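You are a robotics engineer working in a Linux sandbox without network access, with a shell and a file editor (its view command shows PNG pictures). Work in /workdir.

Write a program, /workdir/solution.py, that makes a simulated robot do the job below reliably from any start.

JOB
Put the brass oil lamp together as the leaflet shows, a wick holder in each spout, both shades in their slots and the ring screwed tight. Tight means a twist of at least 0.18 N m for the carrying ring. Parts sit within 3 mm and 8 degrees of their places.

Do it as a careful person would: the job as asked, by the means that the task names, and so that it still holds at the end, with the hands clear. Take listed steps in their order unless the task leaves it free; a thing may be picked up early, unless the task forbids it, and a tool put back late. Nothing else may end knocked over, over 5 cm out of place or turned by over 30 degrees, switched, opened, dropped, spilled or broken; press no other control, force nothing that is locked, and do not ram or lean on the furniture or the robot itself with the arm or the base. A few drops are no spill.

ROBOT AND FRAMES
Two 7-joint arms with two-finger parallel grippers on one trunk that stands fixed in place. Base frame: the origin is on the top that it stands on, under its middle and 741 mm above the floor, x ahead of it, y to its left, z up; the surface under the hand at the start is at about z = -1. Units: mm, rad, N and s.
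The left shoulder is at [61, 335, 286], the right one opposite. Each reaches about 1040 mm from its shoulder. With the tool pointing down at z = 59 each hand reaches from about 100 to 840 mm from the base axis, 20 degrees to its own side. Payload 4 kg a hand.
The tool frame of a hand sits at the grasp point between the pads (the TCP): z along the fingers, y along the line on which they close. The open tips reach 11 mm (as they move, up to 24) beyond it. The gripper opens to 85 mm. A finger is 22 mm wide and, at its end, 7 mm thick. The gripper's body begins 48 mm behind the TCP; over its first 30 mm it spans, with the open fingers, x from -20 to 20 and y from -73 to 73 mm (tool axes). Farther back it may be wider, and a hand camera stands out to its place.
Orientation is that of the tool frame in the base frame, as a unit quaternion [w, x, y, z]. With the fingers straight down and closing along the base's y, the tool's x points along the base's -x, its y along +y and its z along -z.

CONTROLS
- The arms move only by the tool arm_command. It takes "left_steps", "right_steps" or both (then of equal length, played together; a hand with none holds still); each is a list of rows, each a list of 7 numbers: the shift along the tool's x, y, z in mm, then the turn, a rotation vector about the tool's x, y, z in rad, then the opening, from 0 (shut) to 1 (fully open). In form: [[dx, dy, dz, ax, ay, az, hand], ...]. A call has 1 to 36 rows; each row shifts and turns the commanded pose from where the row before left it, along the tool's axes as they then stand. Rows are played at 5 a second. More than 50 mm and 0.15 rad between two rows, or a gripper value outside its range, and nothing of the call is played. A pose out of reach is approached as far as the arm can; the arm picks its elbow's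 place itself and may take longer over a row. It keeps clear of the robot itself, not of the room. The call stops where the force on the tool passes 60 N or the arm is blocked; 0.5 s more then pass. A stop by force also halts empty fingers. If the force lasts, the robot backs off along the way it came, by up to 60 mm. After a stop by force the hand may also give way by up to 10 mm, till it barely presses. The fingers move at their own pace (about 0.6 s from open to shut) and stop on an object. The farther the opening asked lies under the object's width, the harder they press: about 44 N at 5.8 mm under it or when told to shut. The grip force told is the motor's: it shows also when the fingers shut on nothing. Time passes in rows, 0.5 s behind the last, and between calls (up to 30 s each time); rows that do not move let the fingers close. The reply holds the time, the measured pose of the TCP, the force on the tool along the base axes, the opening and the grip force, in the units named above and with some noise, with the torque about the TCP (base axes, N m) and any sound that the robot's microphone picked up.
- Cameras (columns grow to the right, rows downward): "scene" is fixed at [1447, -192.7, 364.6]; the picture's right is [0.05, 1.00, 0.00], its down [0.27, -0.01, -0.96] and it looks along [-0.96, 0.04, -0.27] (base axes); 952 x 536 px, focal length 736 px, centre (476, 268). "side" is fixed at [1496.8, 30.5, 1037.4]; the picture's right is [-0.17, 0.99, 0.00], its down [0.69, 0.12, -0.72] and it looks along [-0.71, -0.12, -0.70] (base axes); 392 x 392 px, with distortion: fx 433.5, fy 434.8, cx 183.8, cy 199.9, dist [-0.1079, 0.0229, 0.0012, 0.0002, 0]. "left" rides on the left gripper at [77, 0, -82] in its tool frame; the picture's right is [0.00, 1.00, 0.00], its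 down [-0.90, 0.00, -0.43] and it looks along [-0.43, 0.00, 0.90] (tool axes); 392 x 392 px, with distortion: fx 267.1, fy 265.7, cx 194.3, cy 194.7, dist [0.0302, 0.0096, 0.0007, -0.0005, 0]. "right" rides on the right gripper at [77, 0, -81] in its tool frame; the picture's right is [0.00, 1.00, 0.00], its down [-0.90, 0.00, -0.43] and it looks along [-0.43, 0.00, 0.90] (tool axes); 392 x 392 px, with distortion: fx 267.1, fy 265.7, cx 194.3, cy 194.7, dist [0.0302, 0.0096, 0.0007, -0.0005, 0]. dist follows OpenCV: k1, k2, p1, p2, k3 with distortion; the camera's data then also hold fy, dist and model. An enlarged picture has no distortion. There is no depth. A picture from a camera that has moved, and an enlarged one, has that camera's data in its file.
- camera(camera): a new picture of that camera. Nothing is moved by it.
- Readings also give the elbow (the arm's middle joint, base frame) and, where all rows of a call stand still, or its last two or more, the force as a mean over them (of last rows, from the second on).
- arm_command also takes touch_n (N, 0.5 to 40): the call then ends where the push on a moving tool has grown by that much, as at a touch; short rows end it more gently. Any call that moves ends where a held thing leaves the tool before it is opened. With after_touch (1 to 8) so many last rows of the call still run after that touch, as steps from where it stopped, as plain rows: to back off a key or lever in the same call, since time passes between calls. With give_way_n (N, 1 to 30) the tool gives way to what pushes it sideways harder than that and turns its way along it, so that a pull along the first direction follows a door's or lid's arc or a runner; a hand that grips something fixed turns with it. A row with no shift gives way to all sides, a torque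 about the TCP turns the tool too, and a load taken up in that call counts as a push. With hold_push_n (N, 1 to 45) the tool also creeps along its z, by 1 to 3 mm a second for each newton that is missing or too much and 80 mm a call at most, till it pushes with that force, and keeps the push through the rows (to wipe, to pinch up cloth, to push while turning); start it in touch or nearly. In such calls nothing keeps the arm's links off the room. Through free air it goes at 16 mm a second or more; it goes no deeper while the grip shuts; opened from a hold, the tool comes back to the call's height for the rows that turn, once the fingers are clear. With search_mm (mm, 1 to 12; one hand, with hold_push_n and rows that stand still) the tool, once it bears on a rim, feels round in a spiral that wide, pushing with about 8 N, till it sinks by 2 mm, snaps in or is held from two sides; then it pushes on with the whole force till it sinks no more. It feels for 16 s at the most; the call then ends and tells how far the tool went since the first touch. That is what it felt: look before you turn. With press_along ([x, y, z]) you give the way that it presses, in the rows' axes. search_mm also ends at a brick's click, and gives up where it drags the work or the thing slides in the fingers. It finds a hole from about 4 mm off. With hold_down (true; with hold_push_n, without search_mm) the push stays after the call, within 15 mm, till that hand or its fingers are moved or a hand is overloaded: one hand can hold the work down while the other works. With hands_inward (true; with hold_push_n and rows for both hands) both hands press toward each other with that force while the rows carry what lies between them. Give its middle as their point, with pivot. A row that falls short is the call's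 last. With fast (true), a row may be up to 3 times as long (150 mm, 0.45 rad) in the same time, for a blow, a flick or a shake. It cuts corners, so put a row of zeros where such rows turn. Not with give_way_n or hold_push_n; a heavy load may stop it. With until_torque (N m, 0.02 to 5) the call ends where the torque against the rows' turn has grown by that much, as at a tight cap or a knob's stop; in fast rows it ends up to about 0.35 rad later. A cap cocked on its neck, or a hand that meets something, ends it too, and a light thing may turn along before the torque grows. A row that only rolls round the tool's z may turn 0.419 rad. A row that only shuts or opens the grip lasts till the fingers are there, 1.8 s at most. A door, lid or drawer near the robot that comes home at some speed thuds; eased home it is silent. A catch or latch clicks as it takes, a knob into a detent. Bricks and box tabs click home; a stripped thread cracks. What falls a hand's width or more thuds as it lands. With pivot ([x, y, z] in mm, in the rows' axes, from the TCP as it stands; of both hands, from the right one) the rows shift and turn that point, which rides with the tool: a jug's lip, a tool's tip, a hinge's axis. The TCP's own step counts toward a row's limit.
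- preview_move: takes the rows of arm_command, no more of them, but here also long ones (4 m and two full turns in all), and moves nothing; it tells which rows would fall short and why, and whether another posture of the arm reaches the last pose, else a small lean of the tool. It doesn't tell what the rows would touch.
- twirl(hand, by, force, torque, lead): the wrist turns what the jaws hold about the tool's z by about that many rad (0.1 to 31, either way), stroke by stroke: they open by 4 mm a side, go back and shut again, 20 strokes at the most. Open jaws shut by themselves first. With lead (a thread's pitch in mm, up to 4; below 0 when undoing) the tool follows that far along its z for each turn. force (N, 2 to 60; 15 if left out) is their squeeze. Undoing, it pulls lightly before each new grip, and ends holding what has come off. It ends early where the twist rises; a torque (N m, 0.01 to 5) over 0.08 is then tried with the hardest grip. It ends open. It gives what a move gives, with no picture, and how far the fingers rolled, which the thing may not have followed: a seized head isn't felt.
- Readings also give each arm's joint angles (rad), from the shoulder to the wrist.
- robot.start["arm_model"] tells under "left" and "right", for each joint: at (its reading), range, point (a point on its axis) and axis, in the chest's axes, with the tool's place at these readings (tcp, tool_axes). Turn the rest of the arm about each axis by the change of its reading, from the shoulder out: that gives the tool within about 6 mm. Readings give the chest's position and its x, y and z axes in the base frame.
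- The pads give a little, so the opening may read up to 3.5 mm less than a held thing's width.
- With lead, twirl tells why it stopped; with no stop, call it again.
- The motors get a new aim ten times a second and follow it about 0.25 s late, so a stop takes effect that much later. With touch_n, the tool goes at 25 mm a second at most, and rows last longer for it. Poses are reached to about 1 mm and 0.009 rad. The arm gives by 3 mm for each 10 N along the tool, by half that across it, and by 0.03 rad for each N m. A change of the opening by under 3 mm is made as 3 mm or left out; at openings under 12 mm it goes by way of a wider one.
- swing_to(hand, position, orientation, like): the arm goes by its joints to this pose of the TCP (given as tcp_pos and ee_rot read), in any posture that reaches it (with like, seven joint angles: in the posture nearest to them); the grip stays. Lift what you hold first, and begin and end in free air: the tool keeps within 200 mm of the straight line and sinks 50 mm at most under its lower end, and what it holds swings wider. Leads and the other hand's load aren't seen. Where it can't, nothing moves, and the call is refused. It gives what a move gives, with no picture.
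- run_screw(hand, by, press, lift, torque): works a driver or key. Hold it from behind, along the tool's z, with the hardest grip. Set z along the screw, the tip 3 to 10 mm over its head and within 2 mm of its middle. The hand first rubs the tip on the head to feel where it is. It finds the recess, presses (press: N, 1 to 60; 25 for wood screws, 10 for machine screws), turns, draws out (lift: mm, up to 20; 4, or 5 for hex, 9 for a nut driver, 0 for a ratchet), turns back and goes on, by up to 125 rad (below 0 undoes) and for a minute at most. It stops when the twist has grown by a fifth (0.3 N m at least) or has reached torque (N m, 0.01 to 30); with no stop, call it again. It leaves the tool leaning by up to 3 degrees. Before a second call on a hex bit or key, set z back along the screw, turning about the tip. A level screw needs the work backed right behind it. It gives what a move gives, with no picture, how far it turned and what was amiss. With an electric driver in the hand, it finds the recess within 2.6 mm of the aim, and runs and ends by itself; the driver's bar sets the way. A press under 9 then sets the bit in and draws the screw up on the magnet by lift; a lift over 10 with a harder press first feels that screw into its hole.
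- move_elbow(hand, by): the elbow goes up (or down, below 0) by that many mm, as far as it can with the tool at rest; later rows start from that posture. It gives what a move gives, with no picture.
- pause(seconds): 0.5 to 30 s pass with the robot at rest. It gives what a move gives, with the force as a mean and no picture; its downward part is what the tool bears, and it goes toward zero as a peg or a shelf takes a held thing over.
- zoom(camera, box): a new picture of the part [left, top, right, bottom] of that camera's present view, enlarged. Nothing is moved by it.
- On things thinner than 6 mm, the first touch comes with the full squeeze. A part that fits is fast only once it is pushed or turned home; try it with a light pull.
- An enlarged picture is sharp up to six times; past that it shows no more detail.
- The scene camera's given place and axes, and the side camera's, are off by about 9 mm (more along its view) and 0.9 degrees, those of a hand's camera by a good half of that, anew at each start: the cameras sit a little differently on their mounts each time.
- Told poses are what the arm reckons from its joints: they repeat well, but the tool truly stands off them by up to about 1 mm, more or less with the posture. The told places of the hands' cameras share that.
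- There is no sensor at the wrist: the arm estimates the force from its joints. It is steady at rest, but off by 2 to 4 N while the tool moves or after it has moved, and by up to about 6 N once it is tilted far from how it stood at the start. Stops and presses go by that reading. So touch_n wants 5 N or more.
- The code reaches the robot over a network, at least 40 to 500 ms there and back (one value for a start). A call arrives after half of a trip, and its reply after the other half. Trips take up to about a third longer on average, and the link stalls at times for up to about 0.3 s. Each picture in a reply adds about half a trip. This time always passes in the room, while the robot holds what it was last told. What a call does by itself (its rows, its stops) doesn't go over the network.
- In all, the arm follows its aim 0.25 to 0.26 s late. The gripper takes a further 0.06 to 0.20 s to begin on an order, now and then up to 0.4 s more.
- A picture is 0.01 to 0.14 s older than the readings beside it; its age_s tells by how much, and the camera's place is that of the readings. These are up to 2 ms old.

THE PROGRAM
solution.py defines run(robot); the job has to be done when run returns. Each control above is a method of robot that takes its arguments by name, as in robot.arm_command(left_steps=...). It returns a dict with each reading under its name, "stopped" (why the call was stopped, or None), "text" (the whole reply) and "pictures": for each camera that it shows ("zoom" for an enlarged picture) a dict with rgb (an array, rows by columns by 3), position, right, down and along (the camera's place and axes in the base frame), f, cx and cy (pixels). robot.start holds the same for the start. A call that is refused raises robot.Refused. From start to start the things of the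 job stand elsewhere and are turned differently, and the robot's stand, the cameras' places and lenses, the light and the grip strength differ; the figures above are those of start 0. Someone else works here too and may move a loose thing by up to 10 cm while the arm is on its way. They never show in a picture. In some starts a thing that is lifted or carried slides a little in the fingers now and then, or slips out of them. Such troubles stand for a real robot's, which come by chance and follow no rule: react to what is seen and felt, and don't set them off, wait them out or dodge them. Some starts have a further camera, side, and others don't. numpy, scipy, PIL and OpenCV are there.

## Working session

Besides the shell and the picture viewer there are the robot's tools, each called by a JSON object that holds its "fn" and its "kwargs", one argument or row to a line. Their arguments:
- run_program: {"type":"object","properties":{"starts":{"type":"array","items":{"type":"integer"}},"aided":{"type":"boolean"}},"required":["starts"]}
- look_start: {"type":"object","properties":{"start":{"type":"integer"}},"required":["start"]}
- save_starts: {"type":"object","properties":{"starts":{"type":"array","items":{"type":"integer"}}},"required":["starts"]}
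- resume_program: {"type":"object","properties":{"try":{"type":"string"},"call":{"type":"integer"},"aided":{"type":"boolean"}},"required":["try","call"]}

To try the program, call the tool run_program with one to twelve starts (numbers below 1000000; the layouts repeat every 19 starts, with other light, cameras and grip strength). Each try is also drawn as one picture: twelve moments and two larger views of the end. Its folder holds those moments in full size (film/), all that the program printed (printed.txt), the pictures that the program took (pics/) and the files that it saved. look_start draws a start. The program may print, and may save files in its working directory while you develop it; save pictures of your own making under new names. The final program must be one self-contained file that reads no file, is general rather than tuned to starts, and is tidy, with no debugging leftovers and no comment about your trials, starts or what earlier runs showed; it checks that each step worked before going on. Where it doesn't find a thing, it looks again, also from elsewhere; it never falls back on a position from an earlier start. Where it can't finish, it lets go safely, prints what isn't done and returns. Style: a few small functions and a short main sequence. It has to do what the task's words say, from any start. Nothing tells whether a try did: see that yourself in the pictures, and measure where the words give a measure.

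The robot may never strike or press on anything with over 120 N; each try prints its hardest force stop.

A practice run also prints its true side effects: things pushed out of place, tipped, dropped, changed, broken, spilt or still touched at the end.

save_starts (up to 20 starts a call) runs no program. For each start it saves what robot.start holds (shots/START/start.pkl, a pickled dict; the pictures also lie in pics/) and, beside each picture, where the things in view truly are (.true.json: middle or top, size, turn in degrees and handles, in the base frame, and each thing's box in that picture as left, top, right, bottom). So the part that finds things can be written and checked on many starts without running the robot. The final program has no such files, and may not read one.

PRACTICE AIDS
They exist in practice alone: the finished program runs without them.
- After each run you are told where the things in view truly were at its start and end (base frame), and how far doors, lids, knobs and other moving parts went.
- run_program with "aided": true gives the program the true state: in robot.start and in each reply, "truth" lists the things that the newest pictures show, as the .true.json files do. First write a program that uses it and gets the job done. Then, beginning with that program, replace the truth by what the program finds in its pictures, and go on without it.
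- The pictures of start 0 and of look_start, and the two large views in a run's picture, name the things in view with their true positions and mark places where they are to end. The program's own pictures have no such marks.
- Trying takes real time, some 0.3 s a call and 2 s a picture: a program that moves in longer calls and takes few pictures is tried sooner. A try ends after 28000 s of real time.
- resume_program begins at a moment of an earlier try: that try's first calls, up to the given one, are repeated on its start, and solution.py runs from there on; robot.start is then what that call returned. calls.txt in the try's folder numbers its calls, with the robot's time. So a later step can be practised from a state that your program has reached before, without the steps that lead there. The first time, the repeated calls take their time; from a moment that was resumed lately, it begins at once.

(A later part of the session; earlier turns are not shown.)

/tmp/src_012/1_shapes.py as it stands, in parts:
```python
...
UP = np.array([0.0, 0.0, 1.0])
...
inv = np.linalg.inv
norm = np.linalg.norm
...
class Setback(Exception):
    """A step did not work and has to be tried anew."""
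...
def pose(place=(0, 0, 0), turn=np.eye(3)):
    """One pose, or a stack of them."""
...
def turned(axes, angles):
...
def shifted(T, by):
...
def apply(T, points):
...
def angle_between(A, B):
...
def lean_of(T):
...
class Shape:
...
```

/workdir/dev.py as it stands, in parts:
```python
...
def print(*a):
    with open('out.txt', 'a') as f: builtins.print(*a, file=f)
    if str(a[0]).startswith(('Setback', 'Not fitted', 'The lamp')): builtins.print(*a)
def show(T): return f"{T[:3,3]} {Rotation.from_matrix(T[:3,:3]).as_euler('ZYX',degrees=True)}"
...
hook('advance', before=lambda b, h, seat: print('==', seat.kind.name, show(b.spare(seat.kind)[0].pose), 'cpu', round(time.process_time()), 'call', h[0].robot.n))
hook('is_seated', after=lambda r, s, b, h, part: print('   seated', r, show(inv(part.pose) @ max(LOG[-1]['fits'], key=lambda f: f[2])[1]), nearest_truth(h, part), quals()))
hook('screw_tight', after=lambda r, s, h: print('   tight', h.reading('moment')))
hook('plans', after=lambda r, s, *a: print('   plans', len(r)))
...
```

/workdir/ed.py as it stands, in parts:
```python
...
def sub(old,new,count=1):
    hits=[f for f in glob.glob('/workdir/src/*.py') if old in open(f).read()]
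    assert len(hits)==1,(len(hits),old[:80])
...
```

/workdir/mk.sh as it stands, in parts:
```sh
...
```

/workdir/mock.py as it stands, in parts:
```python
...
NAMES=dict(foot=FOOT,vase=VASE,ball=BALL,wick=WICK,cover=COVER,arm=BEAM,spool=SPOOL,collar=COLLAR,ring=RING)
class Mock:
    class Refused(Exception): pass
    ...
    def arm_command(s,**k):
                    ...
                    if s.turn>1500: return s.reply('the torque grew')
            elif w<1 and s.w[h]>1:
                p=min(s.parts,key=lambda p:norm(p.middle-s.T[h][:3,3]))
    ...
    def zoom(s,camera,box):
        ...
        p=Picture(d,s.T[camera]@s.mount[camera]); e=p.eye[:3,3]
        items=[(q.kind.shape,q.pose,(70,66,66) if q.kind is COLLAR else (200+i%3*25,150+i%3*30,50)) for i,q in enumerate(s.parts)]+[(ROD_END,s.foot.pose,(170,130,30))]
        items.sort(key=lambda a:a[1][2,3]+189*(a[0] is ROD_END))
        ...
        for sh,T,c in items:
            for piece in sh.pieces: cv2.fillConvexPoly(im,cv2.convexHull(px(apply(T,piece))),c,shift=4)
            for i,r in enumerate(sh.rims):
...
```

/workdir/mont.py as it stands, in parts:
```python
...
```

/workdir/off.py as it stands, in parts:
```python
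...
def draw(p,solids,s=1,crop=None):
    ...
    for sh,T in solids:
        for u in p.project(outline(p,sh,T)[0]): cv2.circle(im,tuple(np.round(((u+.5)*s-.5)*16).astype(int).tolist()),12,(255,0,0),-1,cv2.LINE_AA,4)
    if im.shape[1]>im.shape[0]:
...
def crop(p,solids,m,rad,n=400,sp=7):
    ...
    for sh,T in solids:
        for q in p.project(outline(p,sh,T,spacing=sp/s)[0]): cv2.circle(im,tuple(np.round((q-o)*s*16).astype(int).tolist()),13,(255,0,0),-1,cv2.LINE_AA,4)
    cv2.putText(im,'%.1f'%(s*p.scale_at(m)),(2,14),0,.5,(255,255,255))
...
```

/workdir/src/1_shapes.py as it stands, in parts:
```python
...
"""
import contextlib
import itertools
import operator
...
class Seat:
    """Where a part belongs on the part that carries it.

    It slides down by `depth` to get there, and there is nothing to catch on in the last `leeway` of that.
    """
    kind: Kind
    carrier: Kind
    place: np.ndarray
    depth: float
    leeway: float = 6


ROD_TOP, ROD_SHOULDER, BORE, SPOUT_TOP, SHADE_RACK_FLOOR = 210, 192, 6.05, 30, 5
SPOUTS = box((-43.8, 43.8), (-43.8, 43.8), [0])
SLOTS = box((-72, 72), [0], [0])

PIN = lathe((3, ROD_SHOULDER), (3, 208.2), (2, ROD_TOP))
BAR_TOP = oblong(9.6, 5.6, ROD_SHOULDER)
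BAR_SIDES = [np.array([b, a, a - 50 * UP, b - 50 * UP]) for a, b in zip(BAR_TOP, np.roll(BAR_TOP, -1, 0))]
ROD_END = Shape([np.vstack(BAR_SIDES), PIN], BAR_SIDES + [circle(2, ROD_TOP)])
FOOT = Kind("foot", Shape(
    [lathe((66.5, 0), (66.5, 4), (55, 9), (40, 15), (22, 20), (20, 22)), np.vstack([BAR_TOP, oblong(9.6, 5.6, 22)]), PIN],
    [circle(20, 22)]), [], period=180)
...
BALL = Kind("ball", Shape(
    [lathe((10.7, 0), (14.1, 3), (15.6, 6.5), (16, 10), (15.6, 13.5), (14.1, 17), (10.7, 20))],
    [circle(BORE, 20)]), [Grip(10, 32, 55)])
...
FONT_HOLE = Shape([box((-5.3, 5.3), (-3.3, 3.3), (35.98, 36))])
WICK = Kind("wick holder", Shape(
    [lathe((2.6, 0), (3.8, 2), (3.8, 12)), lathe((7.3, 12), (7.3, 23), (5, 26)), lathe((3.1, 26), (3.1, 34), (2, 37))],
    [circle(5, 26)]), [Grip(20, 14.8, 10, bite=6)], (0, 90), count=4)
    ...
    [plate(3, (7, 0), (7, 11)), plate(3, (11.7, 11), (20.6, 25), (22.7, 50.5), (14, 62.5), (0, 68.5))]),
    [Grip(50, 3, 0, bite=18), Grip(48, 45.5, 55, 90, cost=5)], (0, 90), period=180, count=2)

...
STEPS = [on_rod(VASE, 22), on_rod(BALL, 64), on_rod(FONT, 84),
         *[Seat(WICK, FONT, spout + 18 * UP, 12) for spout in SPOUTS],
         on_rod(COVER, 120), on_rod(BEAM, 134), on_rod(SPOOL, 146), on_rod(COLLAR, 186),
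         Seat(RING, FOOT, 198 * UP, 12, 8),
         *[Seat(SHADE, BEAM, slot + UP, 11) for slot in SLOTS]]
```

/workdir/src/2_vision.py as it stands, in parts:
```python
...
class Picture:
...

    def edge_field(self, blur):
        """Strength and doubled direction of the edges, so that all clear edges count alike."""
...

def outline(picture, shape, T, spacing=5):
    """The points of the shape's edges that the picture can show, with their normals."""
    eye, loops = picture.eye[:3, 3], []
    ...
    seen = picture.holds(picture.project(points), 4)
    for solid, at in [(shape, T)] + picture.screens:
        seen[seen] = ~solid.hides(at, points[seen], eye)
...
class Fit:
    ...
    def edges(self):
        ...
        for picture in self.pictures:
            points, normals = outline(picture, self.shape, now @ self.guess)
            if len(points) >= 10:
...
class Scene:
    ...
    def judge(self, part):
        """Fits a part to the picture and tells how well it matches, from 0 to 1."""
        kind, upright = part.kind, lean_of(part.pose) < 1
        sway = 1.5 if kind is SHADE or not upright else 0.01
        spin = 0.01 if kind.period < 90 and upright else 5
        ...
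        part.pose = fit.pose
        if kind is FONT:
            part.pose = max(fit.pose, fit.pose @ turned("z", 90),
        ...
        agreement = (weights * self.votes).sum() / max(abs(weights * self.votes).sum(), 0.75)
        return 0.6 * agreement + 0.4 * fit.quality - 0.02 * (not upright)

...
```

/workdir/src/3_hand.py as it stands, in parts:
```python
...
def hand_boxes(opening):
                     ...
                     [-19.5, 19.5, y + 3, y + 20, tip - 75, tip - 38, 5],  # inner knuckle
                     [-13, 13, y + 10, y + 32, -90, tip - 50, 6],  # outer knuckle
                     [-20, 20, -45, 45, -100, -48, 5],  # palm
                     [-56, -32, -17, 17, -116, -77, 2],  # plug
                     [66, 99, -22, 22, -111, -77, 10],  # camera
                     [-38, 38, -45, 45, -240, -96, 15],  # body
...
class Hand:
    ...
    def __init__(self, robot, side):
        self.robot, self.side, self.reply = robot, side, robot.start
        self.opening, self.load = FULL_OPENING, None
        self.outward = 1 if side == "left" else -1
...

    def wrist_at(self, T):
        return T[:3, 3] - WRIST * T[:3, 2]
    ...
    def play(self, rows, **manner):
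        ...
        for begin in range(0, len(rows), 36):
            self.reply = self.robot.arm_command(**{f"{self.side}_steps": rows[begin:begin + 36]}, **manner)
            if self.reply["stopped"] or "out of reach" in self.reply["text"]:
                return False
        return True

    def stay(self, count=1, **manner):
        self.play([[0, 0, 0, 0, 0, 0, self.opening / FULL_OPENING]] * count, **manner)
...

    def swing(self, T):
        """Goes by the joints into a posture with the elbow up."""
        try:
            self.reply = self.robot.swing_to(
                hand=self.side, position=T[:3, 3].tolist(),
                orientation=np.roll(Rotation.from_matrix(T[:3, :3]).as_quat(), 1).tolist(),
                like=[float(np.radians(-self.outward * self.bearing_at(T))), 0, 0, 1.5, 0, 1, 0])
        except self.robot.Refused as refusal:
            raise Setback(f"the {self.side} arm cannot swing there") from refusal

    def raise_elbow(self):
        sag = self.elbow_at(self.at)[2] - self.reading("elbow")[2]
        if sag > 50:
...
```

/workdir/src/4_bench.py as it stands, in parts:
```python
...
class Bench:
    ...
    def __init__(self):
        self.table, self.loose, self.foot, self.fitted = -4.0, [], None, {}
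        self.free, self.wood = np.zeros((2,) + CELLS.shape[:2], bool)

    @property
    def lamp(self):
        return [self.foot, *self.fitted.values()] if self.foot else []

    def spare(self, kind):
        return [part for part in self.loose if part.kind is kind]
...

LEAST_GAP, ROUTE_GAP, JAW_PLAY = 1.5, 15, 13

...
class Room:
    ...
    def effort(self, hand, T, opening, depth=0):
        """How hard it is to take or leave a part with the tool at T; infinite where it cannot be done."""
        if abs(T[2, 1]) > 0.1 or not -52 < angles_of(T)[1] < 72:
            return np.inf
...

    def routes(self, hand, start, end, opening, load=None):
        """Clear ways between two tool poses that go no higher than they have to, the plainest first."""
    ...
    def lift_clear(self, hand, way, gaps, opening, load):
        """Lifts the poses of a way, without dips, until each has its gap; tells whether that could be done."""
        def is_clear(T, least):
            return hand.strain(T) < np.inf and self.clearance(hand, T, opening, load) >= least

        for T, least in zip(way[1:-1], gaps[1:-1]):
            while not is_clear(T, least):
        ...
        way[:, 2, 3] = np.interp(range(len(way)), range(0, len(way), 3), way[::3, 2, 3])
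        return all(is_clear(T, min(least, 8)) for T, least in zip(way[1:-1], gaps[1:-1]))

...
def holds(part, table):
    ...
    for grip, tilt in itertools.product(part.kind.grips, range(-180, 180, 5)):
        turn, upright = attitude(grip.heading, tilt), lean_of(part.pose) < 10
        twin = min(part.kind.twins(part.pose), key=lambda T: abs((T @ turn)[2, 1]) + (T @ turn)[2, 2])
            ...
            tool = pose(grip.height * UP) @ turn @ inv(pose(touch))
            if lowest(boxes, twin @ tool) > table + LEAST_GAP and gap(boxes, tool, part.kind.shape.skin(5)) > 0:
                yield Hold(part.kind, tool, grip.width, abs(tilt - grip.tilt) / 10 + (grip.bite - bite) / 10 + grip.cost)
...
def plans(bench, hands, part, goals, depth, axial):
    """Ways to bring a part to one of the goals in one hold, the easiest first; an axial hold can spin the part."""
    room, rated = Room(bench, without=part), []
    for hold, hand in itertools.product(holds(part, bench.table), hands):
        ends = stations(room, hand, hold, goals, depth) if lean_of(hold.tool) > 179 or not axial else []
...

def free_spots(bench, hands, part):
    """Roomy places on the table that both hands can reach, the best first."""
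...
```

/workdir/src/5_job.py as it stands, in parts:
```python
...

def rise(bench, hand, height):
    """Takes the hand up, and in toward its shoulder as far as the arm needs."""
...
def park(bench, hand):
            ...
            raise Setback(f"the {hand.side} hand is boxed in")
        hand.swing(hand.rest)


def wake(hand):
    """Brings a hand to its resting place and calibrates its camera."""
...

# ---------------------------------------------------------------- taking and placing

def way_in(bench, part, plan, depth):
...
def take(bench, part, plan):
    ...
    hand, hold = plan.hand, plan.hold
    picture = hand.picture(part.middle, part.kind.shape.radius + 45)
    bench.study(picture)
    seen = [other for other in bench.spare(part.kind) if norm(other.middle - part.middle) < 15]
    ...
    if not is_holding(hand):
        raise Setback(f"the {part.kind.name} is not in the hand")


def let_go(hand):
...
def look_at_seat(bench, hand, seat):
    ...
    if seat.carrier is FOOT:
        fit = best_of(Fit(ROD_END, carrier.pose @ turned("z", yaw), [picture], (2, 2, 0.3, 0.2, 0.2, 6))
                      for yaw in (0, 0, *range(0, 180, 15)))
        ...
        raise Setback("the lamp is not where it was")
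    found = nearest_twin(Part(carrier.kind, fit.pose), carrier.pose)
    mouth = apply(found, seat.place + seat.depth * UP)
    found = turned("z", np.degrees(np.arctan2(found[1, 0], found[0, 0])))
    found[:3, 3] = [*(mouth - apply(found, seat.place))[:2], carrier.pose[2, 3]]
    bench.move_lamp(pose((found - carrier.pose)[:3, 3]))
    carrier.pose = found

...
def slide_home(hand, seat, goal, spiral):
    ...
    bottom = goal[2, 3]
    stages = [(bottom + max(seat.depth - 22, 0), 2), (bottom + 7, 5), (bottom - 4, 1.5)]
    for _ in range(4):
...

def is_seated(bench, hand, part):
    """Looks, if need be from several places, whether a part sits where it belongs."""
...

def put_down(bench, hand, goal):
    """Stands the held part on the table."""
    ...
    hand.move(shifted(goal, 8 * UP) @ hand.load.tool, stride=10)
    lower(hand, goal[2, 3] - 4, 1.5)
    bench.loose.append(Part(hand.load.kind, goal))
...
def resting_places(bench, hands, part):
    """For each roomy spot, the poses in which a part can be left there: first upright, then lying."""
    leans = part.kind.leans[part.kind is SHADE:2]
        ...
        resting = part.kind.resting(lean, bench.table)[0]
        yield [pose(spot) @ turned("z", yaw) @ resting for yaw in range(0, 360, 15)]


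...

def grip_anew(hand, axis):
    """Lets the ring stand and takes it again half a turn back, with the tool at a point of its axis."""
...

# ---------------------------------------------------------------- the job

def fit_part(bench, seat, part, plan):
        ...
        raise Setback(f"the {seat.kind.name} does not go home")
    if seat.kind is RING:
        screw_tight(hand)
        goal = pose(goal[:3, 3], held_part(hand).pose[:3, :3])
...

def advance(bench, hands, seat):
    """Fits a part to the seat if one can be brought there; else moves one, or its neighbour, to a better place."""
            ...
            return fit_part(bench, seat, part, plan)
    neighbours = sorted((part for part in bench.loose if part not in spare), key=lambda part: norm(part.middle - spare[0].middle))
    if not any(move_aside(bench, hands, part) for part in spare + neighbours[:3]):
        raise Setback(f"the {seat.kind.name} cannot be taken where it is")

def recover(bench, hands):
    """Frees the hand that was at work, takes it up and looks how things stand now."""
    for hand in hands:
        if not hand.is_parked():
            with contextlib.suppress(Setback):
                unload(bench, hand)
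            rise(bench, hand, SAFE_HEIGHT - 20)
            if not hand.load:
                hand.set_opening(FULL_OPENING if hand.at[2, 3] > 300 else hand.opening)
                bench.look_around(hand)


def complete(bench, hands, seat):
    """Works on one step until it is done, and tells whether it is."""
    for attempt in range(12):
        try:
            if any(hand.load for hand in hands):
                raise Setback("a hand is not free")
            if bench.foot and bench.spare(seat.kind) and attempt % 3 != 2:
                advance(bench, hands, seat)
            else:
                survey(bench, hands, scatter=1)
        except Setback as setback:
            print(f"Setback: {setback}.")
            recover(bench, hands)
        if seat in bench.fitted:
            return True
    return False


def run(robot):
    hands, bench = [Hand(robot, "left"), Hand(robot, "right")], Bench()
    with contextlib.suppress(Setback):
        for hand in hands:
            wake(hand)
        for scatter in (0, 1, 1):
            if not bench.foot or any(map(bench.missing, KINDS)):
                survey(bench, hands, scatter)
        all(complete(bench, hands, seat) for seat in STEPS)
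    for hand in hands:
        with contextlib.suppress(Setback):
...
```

View /tmp/m.png

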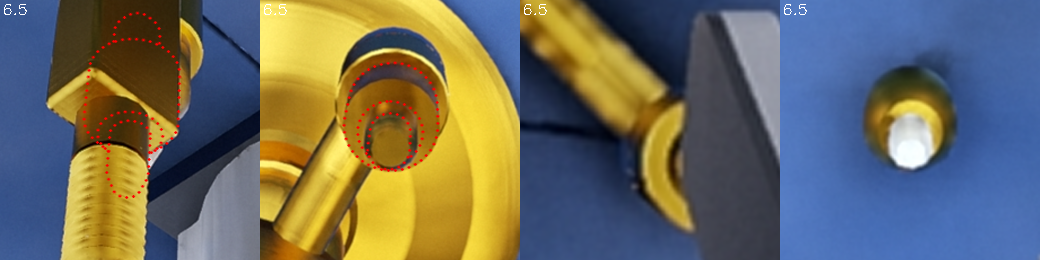

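```bash
cd /workdir && cat > /tmp/e1.py <<'EOF'
import sys; sys.path.insert(0,'/workdir')
from ed import *
# ---- shapes
between('''    """Where a part belongs on the part that carries it.''','ROD_TOP, ROD_SHOULDER, BORE','''    """Where a part belongs on the part that carries it.

    It slides down by `depth` to get there, has nothing to catch on in the last `leeway` of that,
    and is let go `release` above its place (below 0: when it touches).
    """
    kind: Kind
    carrier: Kind
    place: np.ndarray
    depth: float
    leeway: float = 6
    release: float = -2


''')
sub('''BAR_SIDES = [np.array([b, a, a - 50 * UP, b - 50 * UP]) for a, b in zip(BAR_TOP, np.roll(BAR_TOP, -1, 0))]
ROD_END = Shape([np.vstack(BAR_SIDES), PIN], BAR_SIDES + [circle(2, ROD_TOP)])
''','''BAR = np.vstack([oblong(8.4, 4.4, ROD_SHOULDER), BAR_TOP, oblong(9.7, 5.7, 22)])
ROD = Shape([BAR, PIN], [BAR_TOP, circle(2, ROD_TOP)])
''')
sub('BAR_TOP = oblong(9.6, 5.6, ROD_SHOULDER)','BAR_TOP = oblong(9.7, 5.7, ROD_SHOULDER - 0.7)')
sub('np.vstack([BAR_TOP, oblong(9.6, 5.6, 22)]), PIN]','BAR, PIN]')
sub('(10.7, 0), (14.1, 3), (15.6, 6.5), (16, 10), (15.6, 13.5), (14.1, 17), (10.7, 20)','(11, 0), (14.5, 3), (16, 6.5), (16.4, 10), (16, 13.5), (14.5, 17), (11, 20)')
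sub('''WICK = Kind("wick holder", Shape(
    [lathe((2.6, 0), (3.8, 2), (3.8, 12)), lathe((7.3, 12), (7.3, 23), (5, 26)), lathe((3.1, 26), (3.1, 34), (2, 37))],''',
'''COTTON = Shape([lathe((3.1, 26), (3.1, 34), (2, 37))])
WICK = Kind("wick holder", Shape(
    [lathe((2.6, 0), (3.8, 2), (3.8, 12)), lathe((7.3, 12), (7.3, 23), (5, 26)), *COTTON.pieces],''')
sub('cost=5)], (0, 90), period=180, count=2)','cost=5)], (0, 90, 10), period=180, count=2)')
sub('Seat(WICK, FONT, spout + 18 * UP, 12)','Seat(WICK, FONT, spout + 18 * UP, 12, release=3)')
sub('Seat(SHADE, BEAM, slot + UP, 11)','Seat(SHADE, BEAM, slot + UP, 11, release=1.5)')

# ---- vision
sub('''    def edge_field(self, blur):''','''    def cotton_at(self, T):
        """How much of the wick's white end shows, if a wick holder is at T."""
        mask = self.mask([(COTTON, T)])
        return self.colours.pale[mask].sum() / max(mask.sum(), 1)

    def edge_field(self, blur):''')
sub('''def outline(picture, shape, T, spacing=5):
    """The points of the shape's edges that the picture can show, with their normals."""''',
'''def outline(picture, shape, T, screens, spacing=5):
    """The points of the shape's edges that the picture can show past the screens, with their normals."""''')
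sub('in [(shape, T)] + picture.screens:','in [(shape, T)] + screens:')
sub('outline(picture, self.shape, now @ self.guess)','outline(picture, self.shape, now @ self.guess, picture.screens)')
between('''        kind, upright = part.kind, lean_of(part.pose) < 1
''','''        if kind is FONT:''','''        kind, upright = part.kind, lean_of(part.pose) < 20
        if kind is WICK and not upright:
            part.pose = max(part.pose, part.pose @ pose(37 * UP) @ turned("y", 180), key=self.picture.cotton_at)
        if not upright:
            axes, sway = np.eye(3), (1.5, 1.5, 5)
        else:
            axes, sway = part.pose[:3, :3], (4, 1, 5) if kind is SHADE else (0.01, 0.01, 5 if kind.period > 90 else 0.01)
        fit = Fit(*part.solid, [self.picture], (2.5, 2.5, 0.3, *sway), axes)
        part.pose = fit.pose
''')
sub('0.4 * fit.quality - 0.02 * (not upright)','0.4 * fit.quality - 0.02 * (lean_of(part.pose) > 5)')

# ---- hand
sub('''                     [-20, 20, -45, 45, -100, -48, 5],  # palm
''','''                     [-20, 20, -45, 45, -100, -48, 5],  # palm
                     [-34, 34, -45, 45, -110, -76, 8],  # heel of the palm
''')
sub('''[-13, 13, y + 10, y + 32, -90, tip - 50, 6],  # outer knuckle''','''[-15, 15, y + 10, max(y + 32, 66), -100, tip - 50, 6],  # outer knuckle''')
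sub('self.opening, self.load = FULL_OPENING, None','self.opening, self.load, self.heard_fall = FULL_OPENING, None, False')
sub('''            self.reply = self.robot.arm_command(**{f"{self.side}_steps": rows[begin:begin + 36]}, **manner)
''','''            try:
                self.reply = self.robot.arm_command(**{f"{self.side}_steps": rows[begin:begin + 36]}, **manner)
            except self.robot.Refused:
                return False
            self.heard_fall |= "thud" in self.reply["text"]
''')
between('''    def swing(self, T):''','''    def raise_elbow''','''    def swing(self, T):
        """Goes by the joints into a posture with the elbow up, and tells whether there was a way."""
        for _ in range(3):
            with contextlib.suppress(self.robot.Refused):
                self.reply = self.robot.swing_to(
                    hand=self.side, position=T[:3, 3].tolist(),
                    orientation=np.roll(Rotation.from_matrix(T[:3, :3]).as_quat(), 1).tolist(),
                    like=[float(np.radians(-self.outward * self.bearing_at(T))), 0, 0, 1.5, 0, 1, 0])
                return True
        return False

''')
EOF
grep -n -B2 -A12 "put_down\|set_out" runs/012_start6/out.txt | grep -E "put_down|set_out|let_go|thud" | sed -E 's/ +/ /g' | cut -c1-170 | tail -14; python - <<'EOF'
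exec(open('/workdir/off.py').read())
c=load('/workdir/shots/0/pics/000_scene.png')
im=c['rgb'][0:170,290:450]; im2=c['rgb'][0:170,600:760]
Image.fromarray(cv2.resize(np.hstack([im,im2]),None,fx=3,fy=3,interpolation=cv2.INTER_CUBIC)).save('/tmp/m.png')
EOF
```

```text
157:#230 t344.6 put_down l [220.1 -24.2 26.2] [-164.96 -62.1 -179.79] w 14.8 F [1.6, 0.8, 0.6] Mz 0.07 q [-0. 1.8 -1.4 1.6 0.7 1.3 1.6]
160-#234 t349.8 let_go l [271.8 -10.2 64.8] [-164.75 -62.09 -179.92] w 27.7 F [1.6, 0.3, 0.6] Mz -0.1 q [-0.1 1.7 -1.5 1.4 0.6 1.4 1.6]
163:#238 t355.0 set_out l [208.2 -21. 107. ] [-134.91 -10.33 -179.94] w 27.7 F [0.8, -2.0, 0.2] Mz -0.1 q [ 0.2 0.8 -1.2 2. 0.9 0.9 0.4]
183:#262 t385.1 set_out l [ 503. -209.8 86.4] [-89.77 -30.15 179.77] w 61.6 F [1.5, 1.2, 1.5] Mz -0.23 q [ 0.6 0.9 -0.3 1.3 -0.3 0.6 1.1]
206:#290 t428.1 set_out r [ 671. -113.8 91.3] [-20.24 -24.92 179.75] w 27.7 F [1.5, 0.3, -0.3] Mz -0.06 q [ 0.5 0.8 -0. 1.4 0.6 0.7 -1.2]
226:#314 t462.7 set_out r [370.7 15.4 110.1] [-30.11 -20.31 179.86] w 40.7 F [1.0, -1.6, 0.2] Mz -0.01 q [ 1. 0.6 -0. 1.8 0.5 0.8 -2. ]
246:#338 t497.4 set_out r [ 35.4 163.3 92.4] [ 74.94 -15.1 179.86] w 44.3 F [0.3, 1.5, -0.4] Mz 0.07 q [ 1.3 0.6 -0.5 1.9 0.8 0.6 -1.1]
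269:#365 t539.9 set_out l [279.9 260.5 66. ] [-106.84 -55.39 -179.05] w 52.6 F [2.1, 1.4, -0.2] Mz -0.38 q [-0.7 0.9 -0.2 2.2 -0.6 0.9 2.9]
278:#377 t555.7 put_down l [368.1 98.9 41.6] [-135.18 45.14 179.38] w 38.9 F [-1.3, 1.5, -0.6] Mz -0.13 q [1.5 0.9 0.5 2. 0.5 0.7 0.7]
281-#381 t561.1 let_go l [337.8 67.1 93.7] [-135.44 45.24 179.04] w 52.6 F [0.2, 0.6, 0.3] Mz 0.0 q [1.6 0.8 0.4 1.9 0.5 0.9 0.8]
286:#388 t577.2 set_out r [379.9 111.2 122.8] [-44.77 -0.26 179.98] w 19.4 F [0.3, 0.7, 0.5] Mz -0.19 q [ 0.7 0.8 -0.4 1.4 0.3 1. -2. ]
364:#469 t747.8 set_out r [209.6 108.4 131.2] [ 147.84 -0.14 -179.24] w 15.8 F [-1.5, -1.2, -0.3] Mz -0.06 q [ 0.6 0.8 -1. 1.7 0.8 1.1 0.7]
383:#492 t774.7 set_out r [268.2 65.7 130. ] [ 146.74 -0.66 -177.41] w 15.8 F [1.8, -1.0, 0.8] Mz 0.09 q [ 0.5 0.8 -1. 1.7 0.7 1.1 0.8]
437:#696 t981.3 set_out r [268. 67.4 130.8] [ -46.52 0.2 -178.96] w 15.8 F [0.6, -0.2, 0.4] Mz 0.08 q [ 0.8 0.6 -0.4 1.8 0.3 0.9 -2.2]
```

View /tmp/m.png

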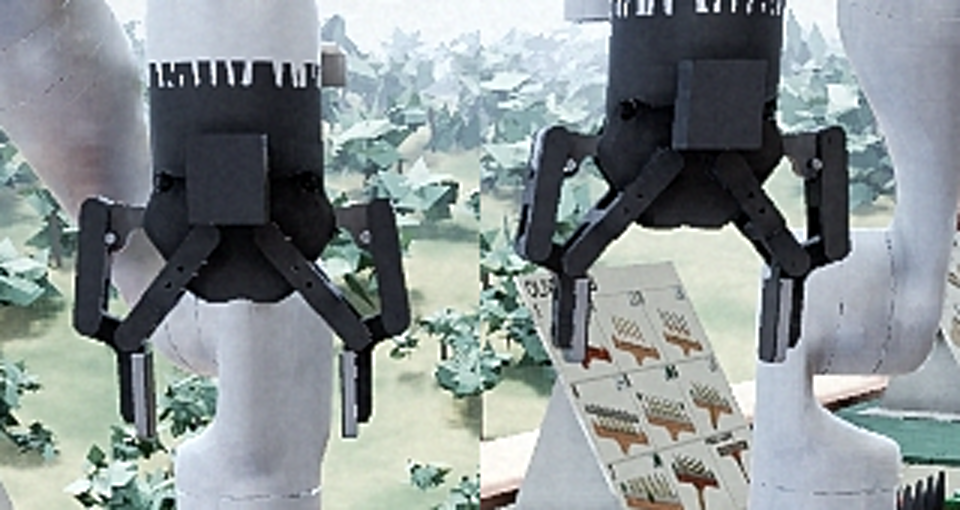

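```bash
cd /workdir && python - <<'EOF'
s=open('/tmp/e1.py').read()
a=s.index("sub('''[-13, 13"); b=s.index("sub('self.opening, self.load")
s=s[:a]+s[b:]
s=s.replace("# heel of the palm\n","# heel of the palm\n                     [-10, 10, 30, 62 + y / 6, -101, tip - 72, 6],  # link\n")
open('/tmp/e1.py','w').write(s)
EOF
python /tmp/e1.py && cat > /tmp/e2.py <<'EOF'
import sys; sys.path.insert(0,'/workdir')
from ed import *
sub('import contextlib\n','import collections\nimport contextlib\n')
# ---- bench
sub('''        self.free, self.wood = np.zeros((2,) + CELLS.shape[:2], bool)
''','''        self.free, self.wood = np.zeros((2,) + CELLS.shape[:2], bool)
        self.table_felt, self.failed_grasps = False, []
''')
sub('''    def spare(self, kind):''','''    @property
    def open_seats(self):
        return [seat for seat in STEPS if seat not in self.fitted]

    def spare(self, kind):''')
sub('LEAST_GAP, ROUTE_GAP, JAW_PLAY = 1.5, 15, 13','TIP_GAP, LEAST_GAP, ROUTE_GAP, JAW_PLAY = 0.7, 1.5, 24, 13')
sub('> table + LEAST_GAP and','> table + TIP_GAP and')
sub('is_clear(T, min(least, 8))','is_clear(T, min(least, 12))')
sub('''        def is_clear(T, least):
            return hand.strain(T) < np.inf and self.clearance(hand, T, opening, load) >= least
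''','''        def is_clear(T, least):
            in_reach = hand.strain(T) < np.inf or hand.strain(way[0]) > 8
            return in_reach and self.clearance(hand, T, opening, load) >= least
''')
sub('''    def routes(self, hand, start, end''','''    def obstruction(self, eye, part):
        """How far other things reach into the cone of sight from the eye to a part."""
        shares = np.linspace(0.15, 0.9, 12)
        beside = self.tree.query(part.middle + shares[:, None] * (eye - part.middle))[0]
        return (min(part.kind.shape.radius, 30) * (1 - shares) + 3 - beside).max(initial=0)

    def routes(self, hand, start, end''')
between('''    room, rated = Room(bench, without=part), []
''','''def free_spots''','''    def drawbacks(hand, T):
        failures = sum(norm((T - old)[:3, 3]) < 15 and angle_between(T, old) < 20 for old in bench.failed_grasps)
        hidden = room.obstruction((approach(T)[0] @ hand.mount)[:3, 3], part)
        return 4 * failures + hidden / 2 + angle_between(hand.at, T) / 240

    room, rated = Room(bench, without=part), []
    for hold, hand in itertools.product(holds(part, bench.table), hands):
        ends = stations(room, hand, hold, goals, depth) if lean_of(hold.tool) > 179 or not axial else []
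        for taking, start in stations(room, hand, hold, part.kind.twins(part.pose)) if ends else []:
            cost = hold.cost + taking + drawbacks(hand, start @ hold.tool)
            rated += [(cost + leaving + angle_between(start, goal) / 120, Plan(hand, hold, start, goal))
                      for leaving, goal in ends]
    return [plan for _, plan in sorted(rated, key=first)]


''')
sub('if abs(T[2, 1]) > 0.1 or','if abs(T[2, 1]) > 0.25 or')
sub('turn, upright = attitude(grip.heading, tilt), lean_of(part.pose) < 10','turn, upright = attitude(grip.heading, tilt), lean_of(part.pose) < 20')

# ---- job
between('def rise(bench, hand, height):','def wake','''def rise(bench, hand):
    """Takes the hand up above all things; as far as the arm needs, also more upright and toward its resting place."""
    start, (heading, tilt) = hand.at, angles_of(hand.at)
    for inward, upright in sorted(itertools.product((0, 0.15, 0.3, 0.6, 1), (0, 0.5, 1)), key=sum):
        x, y, _ = start[:3, 3] + inward * (hand.rest - start)[:3, 3]
        end = shifted(attitude(heading, tilt * (1 - upright)), (x, y, SAFE_HEIGHT - 20))
        if not hand.is_up() and hand.strain(end) < np.inf:
            with contextlib.suppress(Setback):
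                travel(bench, hand, end)
    if not hand.is_up():
        raise Setback(f"the {hand.side} hand is boxed in")


def park(bench, hand):
    if not hand.is_parked():
        rise(bench, hand)
        if not hand.swing(hand.rest):
            travel(bench, hand, hand.rest)


''')
sub('''    def wrist_at(self, T):''','''    def is_up(self):
        return self.at[2, 3] > SAFE_HEIGHT - 35

    def wrist_at(self, T):''')
sub('''    hand.swing(hand.rest)
    for spin''','''    if not hand.swing(hand.rest):
        hand.move(hand.rest)
    for spin''')
sub('''# ---------------------------------------------------------------- taking and placing
''','''def feel_table(bench, hands):
    """Measures the table's height by a light touch on a free spot."""
    spots = free_spots(bench, hands, Part(BALL, bench.foot.pose))
    for (other, hand), spot in itertools.product((hands, hands[::-1]), spots):
        above = shifted(attitude(0, 0), spot + (bench.table + tip_depth(0) + 10) * UP)
        with contextlib.suppress(Setback):
            park(bench, other)
            hand.set_opening(0)
            travel(bench, hand, above)
            hand.go(shifted(above, -20 * UP), stride=1, touch_n=7)
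            error = hand.at[2, 3] - tip_depth(0) - bench.table
            hand.move(shifted(above, 60 * UP))
            if abs(error) < 7:
                bench.table, bench.table_felt = bench.table + error, True
                bench.loose = [part.set_on(bench.table) for part in bench.loose]
                bench.move_lamp(pose(error * UP))
                return


def sits(bench, hand, seat):
    """Whether the hand's camera, from where it is, sees the seat's part in its place."""
    part = bench.fitted[seat]
    picture = hand.picture(part.middle, min(part.kind.shape.radius, 70) + 15)
    picture.screens += [other.solid for other in bench.lamp if other is not part]
    seen, whole = (len(outline(picture, *part.solid, screens)[0]) for screens in (picture.screens, []))
    fit = best_of(Fit(*part.solid, [picture], (1.5, 1.5, 1, 2, 2, 3)) for _ in range(4))
    return (seen > max(0.3 * whole, 25) and fit.quality > 0.55 and lean_of(fit.pose) < 10
            and norm(Part(part.kind, fit.pose).middle - part.middle) < 5
            and (part.kind is not WICK or picture.cotton_at(fit.pose) > 0.5))


def inspect(bench, hand, seats):
    """Looks at these seats, if need be from all around, and counts just those as done whose parts are seen there."""
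    for seat in seats:
        bench.fitted.setdefault(seat, Part(seat.kind, bench.goal(seat)))
    unseen = [seat for seat in seats if not sits(bench, hand, seat)]
    for place in circle(130, SAFE_HEIGHT - 20, 7) + bench.foot.pose[:3, 3]:
        if unseen:
            with contextlib.suppress(Setback):
                travel(bench, hand, shifted(attitude(hand.bearing_at(pose(place)), 15), place))
                hand.set_opening(FULL_OPENING)
                unseen = [seat for seat in unseen if not sits(bench, hand, seat)]
    for seat in unseen:
        del bench.fitted[seat]


# ---------------------------------------------------------------- taking and placing
''')
between('def is_seated(','def put_down','')
sub('''    picture = hand.picture(part.middle, part.kind.shape.radius + 45)
''','''    bench.failed_grasps.append(plan.start @ hold.tool)
    picture = hand.picture(part.middle, part.kind.shape.radius + 45)
''')
sub('''        raise Setback(f"the {part.kind.name} is not in the hand")
''','''        raise Setback(f"the {part.kind.name} is not in the hand")
    bench.failed_grasps.pop()
''')
sub('Fit(ROD_END, carrier','Fit(ROD, carrier')
between('''    found = nearest_twin(Part(carrier.kind, fit.pose), carrier.pose)
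''','''    found[:3, 3] =''','''    found = nearest_twin(Part(carrier.kind, fit.pose), carrier.pose)
    mouth, ahead = apply(found, seat.place + seat.depth * UP), found[:2, 0]
    if seat.carrier is FOOT and bench.fitted and angle_between(found, carrier.pose) < 8:
        ahead = ahead + carrier.pose[:2, 0]  # the bar is too small for one look to tell its turn well
    found = turned("z", np.degrees(np.arctan2(ahead[1], ahead[0])))
''')
sub('(bottom + 7, 5), (bottom - 4, 1.5)]','(bottom + 7, 5), (bottom + seat.release, 1.5)]')
sub('lower(hand, goal[2, 3] - 4, 1.5)','lower(hand, goal[2, 3] - 3, 1.5)')
sub('''        yield [pose(spot) @ turned("z", yaw) @ resting for yaw in range(0, 360, 15)]
''','''        poses = [pose(spot) @ turned("z", yaw) @ resting for yaw in range(0, 360, 15)]
        yield [T for T in poses if not lean or T[0, 2] < -0.6]
''')
sub('first upright, then lying."""','upright, or else lying with its top to the robot."""')
sub('For each roomy spot, the poses in which a part can be left there:','For each roomy spot, the poses to leave a part in:')
between('def grip_anew(hand, axis):','# ---------------------------------------------------------------- the job','''def release_twist(hand):
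    """Opens the hand, and gives the twist that it had on the ring until then."""
    hand.stay(2)
    twisting = hand.reading("moment")[2]
    hand.opening = 55
    hand.stay(6)
    return twisting - hand.reading("moment")[2]


def screw_tight(hand):
    """Turns the ring, which sits on the thread, by half turns; tells whether the twist shows that it is tight."""
    axis = hand.at[:3, 3] - 2 * UP
    for stroke in range(24):
        before = hand.at
        if hand.roll(hand.twist_at(before) + 95, hold_push_n=6 if stroke < 12 else 20, until_torque=0.33):
            axis[:2] = (before + hand.at)[:2, 3] / 2
        else:
            hand.roll(10)
        if release_twist(hand) > TIGHT:
            return True
        if hand.twist_at(hand.at) < -70:
            hand.roll(-180)
        hand.go(shifted(attitude(angles_of(hand.at)[0], 0), axis))
        hand.set_opening(0)
        if not is_holding(hand):
            break
    return False


''')
between('''    if seat.kind is RING:
        screw_tight(hand)''','''def advance''','''    tight = seat.kind is RING and is_holding(hand) and screw_tight(hand)
    bench.fitted[seat] = Part(seat.kind, pose(goal[:3, 3], held_part(hand).pose[:3, :3]) if tight else goal)
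    let_go(hand)
    if seat.kind is not RING:
        inspect(bench, hand, [seat])
    elif not tight:
        del bench.fitted[seat]
    if seat not in bench.fitted:
        raise Setback(f"the {seat.kind.name} does not sit in its place")
    hand.raise_elbow()


''')
sub('''    neighbours = sorted((part for part in bench.loose if part not in spare), key=lambda part: norm(part.middle - spare[0].middle))
    if not any(move_aside(bench, hands, part) for part in spare + neighbours[:3]):''','''    others = [part for part in bench.loose if part not in spare]
    others.sort(key=lambda part: norm(part.middle - spare[0].middle))
    if not any(move_aside(bench, hands, part) for part in spare + others[:3]):''')
between('def recover(bench, hands):',None,'''def recover(bench, hands):
    """Frees the hand that was at work, takes it up and looks how things stand now."""
    for hand in hands:
        with contextlib.suppress(Setback):
            unload(bench, hand)
        with contextlib.suppress(Setback):
            rise(bench, hand)
            if not hand.load and not hand.is_parked():
                hand.set_opening(FULL_OPENING)
                bench.look_around(hand)


def work_on(bench, hands, seat, afresh):
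    """One attempt at a step, or a new look over the table; then a check of what may have fallen off the lamp."""
    if any(hand.load for hand in hands):
        raise Setback("a hand is not free")
    doubtful = []
    if afresh or not bench.spare(seat.kind):
        survey(bench, hands, scatter=1)
        doubtful = [seat] if bench.missing(seat.kind) and seat.kind is not RING else []
    else:
        advance(bench, hands, seat)
    if not bench.open_seats or any(hand.heard_fall for hand in hands):
        hands[0].heard_fall = hands[1].heard_fall = False
        doubtful += [seat for seat in bench.fitted if seat.carrier is not FOOT]
    inspect(bench, min(hands, key=Hand.is_parked), doubtful)


def prepare(bench, hands):
    """Calibrates the cameras, finds the parts and measures the table."""
    for hand in hands:
        wake(hand)
    for scatter in (0, 1, 1):
        if not bench.foot or any(map(bench.missing, KINDS)):
            survey(bench, hands, scatter)
    if not bench.foot:
        raise Setback("the lamp's foot is nowhere to be seen")
    feel_table(bench, hands)


def assemble(bench, hands):
    """Works on the first step that is not done, until all are or one has failed too often."""
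    attempts = collections.Counter()
    while bench.open_seats and attempts[bench.open_seats[0]] < 14:
        seat = bench.open_seats[0]
        attempts[seat] += 1
        try:
            work_on(bench, hands, seat, afresh=attempts[seat] % 4 == 0)
        except Setback as setback:
            print(f"Setback: {setback}.")
            recover(bench, hands)


def run(robot):
    hands, bench = [Hand(robot, "left"), Hand(robot, "right")], Bench()
    try:
        prepare(bench, hands)
        assemble(bench, hands)
        for hand in hands:
            park(bench, hand)
    except Setback as setback:
        print(f"Stopped: {setback}.")
    undone = ", ".join(seat.kind.name for seat in bench.open_seats)
    print(f"Not fitted: {undone}." if undone else "The lamp is put together.")
''')
sub('self.table_felt, self.failed_grasps = False, []','self.failed_grasps = []')
sub('bench.table, bench.table_felt = bench.table + error, True','bench.table += error')
EOF
python /tmp/e2.py && python - <<'EOF'
s=open('/workdir/dev.py').read()
a=s.index("hook('is_seated'"); b=s.index("hook('screw_tight'")
s=s[:a]+'''hook('sits', after=lambda r, s, b, h, seat: print('   sits', seat.kind.name, r, show(inv(b.fitted[seat].pose) @ max(LOG[-1]['fits'], key=lambda f: f[2])[1]), nearest_truth(h, b.fitted[seat]), quals()))
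hook('feel_table', before=lambda b, h: b.table, after=lambda r, s, b, h: print('   felt table', round(s, 1), '->', round(b.table, 1)))
hook('release_twist', after=lambda r, s, h: print('   twist', round(r, 2)))
'''+s[b:]
s=s.replace("('Setback', 'Not fitted', 'The lamp')","('Setback', 'Stopped', 'Not fitted', 'The lamp')").replace("print('   tight', h.reading('moment'))","print('   tight', r)")
open('/workdir/dev.py','w').write(s)
s=open('/workdir/mock.py').read()
s=s.replace('ROD_END','ROD').replace("            elif w<1 and s.w[h]>1:","            elif 'touch_n' in k and s.T[h][2,3]-tip_depth(0)<s.table and w<1: return s.reply('touch')\n            elif w<1 and s.w[h]>1:")
s=s.replace("[(ROD,s.foot.pose,(170,130,30))]","[(RODM,s.foot.pose,(170,130,30))]").replace("(a[0] is ROD)","(a[0] is RODM)").replace("class Mock:","RODM=Shape([np.vstack([BAR_TOP,BAR_TOP-50*UP]),PIN],ROD.rims)\nclass Mock:")
s=s.replace("cv2.convexHull(px(apply(T,piece))),c,shift=4)","cv2.convexHull(px(apply(T,piece))),(230,230,230) if piece is COTTON.pieces[0] else c,shift=4)")
open('/workdir/mock.py','w').write(s)
s=open('/workdir/off.py').read()
s=s.replace("outline(p,sh,T)","outline(p,sh,T,p.screens)").replace("outline(p,sh,T,spacing","outline(p,sh,T,p.screens,spacing")
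open('/workdir/off.py','w').write(s)
EOF
sh mk.sh && (timeout 500 python mock.py 0 > /tmp/m0.txt 2>&1 & timeout 500 python mock.py 6 drop:5 > /tmp/m6.txt 2>&1; wait; tail -5 /tmp/m0.txt /tmp/m6.txt 2>/dev/null || (cat /tmp/m0.txt /tmp/m6.txt))
```

```text
Setback: the ball does not sit in its place.
Not fitted: ball, font, wick holder, wick holder, wick holder, wick holder, font cover, shade arm, spool, collar, carrying ring, shade, shade.
Setback: the ball does not sit in its place.
Not fitted: ball, font, wick holder, wick holder, wick holder, wick holder, font cover, shade arm, spool, collar, carrying ring, shade, shade.
```

```bash
cd /workdir && grep -n -E "felt|sits|home|took|seat |in hand" /tmp/mock0/out.txt | sed -E 's/ +/ /g' | cut -c1-210 | head -16
```

```text
23: felt table -0.7 -> -1.2
34: took [582.39 -25.04 -0.74] [-0. 0. -0.] pic 30 q [0.8]
36: in hand moved [0.23 0.25 0.36] [-0.51 -0.25 -0.73] pic 31 q [0.7 0.69 0.71 0.71 0.71 0.72 0.71]
37: seat [ 406.39 -154.88 20.8 ] [143.65 0. 0. ] moved [1.08 0.31] 53.8 pic 32 q [0.42 0.42 0.42 0.44 0.46 0.86 0.86 0.86 0.51 0.5 0.44 0.41 0.38 0.4 ]
42: home True [ 0. 0. -0.71]
45: sits vase True [-0.41 0.54 0.36] [-0.96 -0.01 0.84] pic 33 q [0.64 0.64 0.64 0.64]
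54: took [316.42 -40.23 -0.9 ] [15. 0. -0.] pic 34 q [0.99]
56: in hand moved [ 0.49 -0.08 0.04] [-0.01 -0.25 -0.02] pic 35 q [0.32 0.32 0.33 0.33 0.33 0.33 0.32]
57: seat [ 406.47 -154.84 62.8 ] [143.61 0. 0. ] moved [0.09 0.05] 0.0 pic 36 q [0.85 0.85 0.85 0.85 0.53 0.45 0.43 0.41 0.39 0.38 0.42 0.42 0.42 0.84]
62: home True [ 0. 0. -0.5]
65: sits ball False [-0.31 -0.06 0.48] [-0.98 -0.3 0. ] pic 37 q [0.41 0.41 0.41 0.41]
68: sits ball False [-1.36 0.26 0.44] [-0.21 0.21 -0.23] pic 38 q [0.31 0.31 0.31 0.31]
71: sits ball False [-1.18 0.29 0.13] [-0.26 -0.1 -0.09] pic 39 q [0.16 0.16 0.16 0.16]
74: sits ball False [-1.14 0.49 0.06] [-0.06 -0.12 -0.34] pic 40 q [0.21 0.21 0.21 0.21]
77: sits ball False [-0.92 0.88 0.17] [ 0.1 -0.8 0.22] pic 41 q [0.23 0.23 0.23 0.23]
80: sits ball False [-1.34 0.35 0.23] [-0.45 0.66 -1.17] pic 42 q [0.33 0.33 0.33 0.33]
```

```bash
cd /workdir && sed -i 's/(200+i%3\*25,150+i%3\*30,50)/(255,215,40) if q.kind is FOOT else (170+KINDS.index(q.kind)%3*25,125+KINDS.index(q.kind)%3*25,40)/' mock.py && (timeout 500 python mock.py 0 > /tmp/m0.txt 2>&1 &) ; cat > /tmp/st.py <<'EOF'
exec(open('/workdir/off.py').read())
import collections
D=collections.defaultdict(list)
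for s in (0,1,5,6,7,13,19):
    for p in pics(f'012_start{s}','is_seated'):
        D[p.c['fits'][0][0]].append(round(max(f[2] for f in p.c['fits']),2))
for k,v in D.items(): print(k,np.sort(v)[:8])
EOF
python /tmp/st.py; timeout 500 python mock.py 6 drop:5 > /tmp/m6.txt 2>&1; cat /tmp/m0.txt /tmp/m6.txt
```

```text
VASE [0.88 0.89 0.9  0.92 0.93 0.93 0.95]
BALL [0.82 0.83 0.87 0.88 0.9  0.92 0.96 0.97]
FONT [0.94 0.96 0.97 0.98 0.98 0.99 0.99]
WICK [0.77 0.77 0.9  0.92 0.93 0.93 0.93 0.93]
COVER [0.96 0.98 0.99 1.   1.   1.  ]
BEAM [0.98 0.99 0.99 0.99 0.99 0.99]
SPOOL [0.8  0.83 0.86 0.94 0.94 0.98]
COLLAR [0.97 0.97 0.98 0.98 0.98 0.98 0.99 0.99]
RING [0.89 0.89 0.92]
SHADE [0.84 0.9  0.98 0.98 0.99]
The lamp is put together.
Setback: the left hand did not get through.
The lamp is put together.
```

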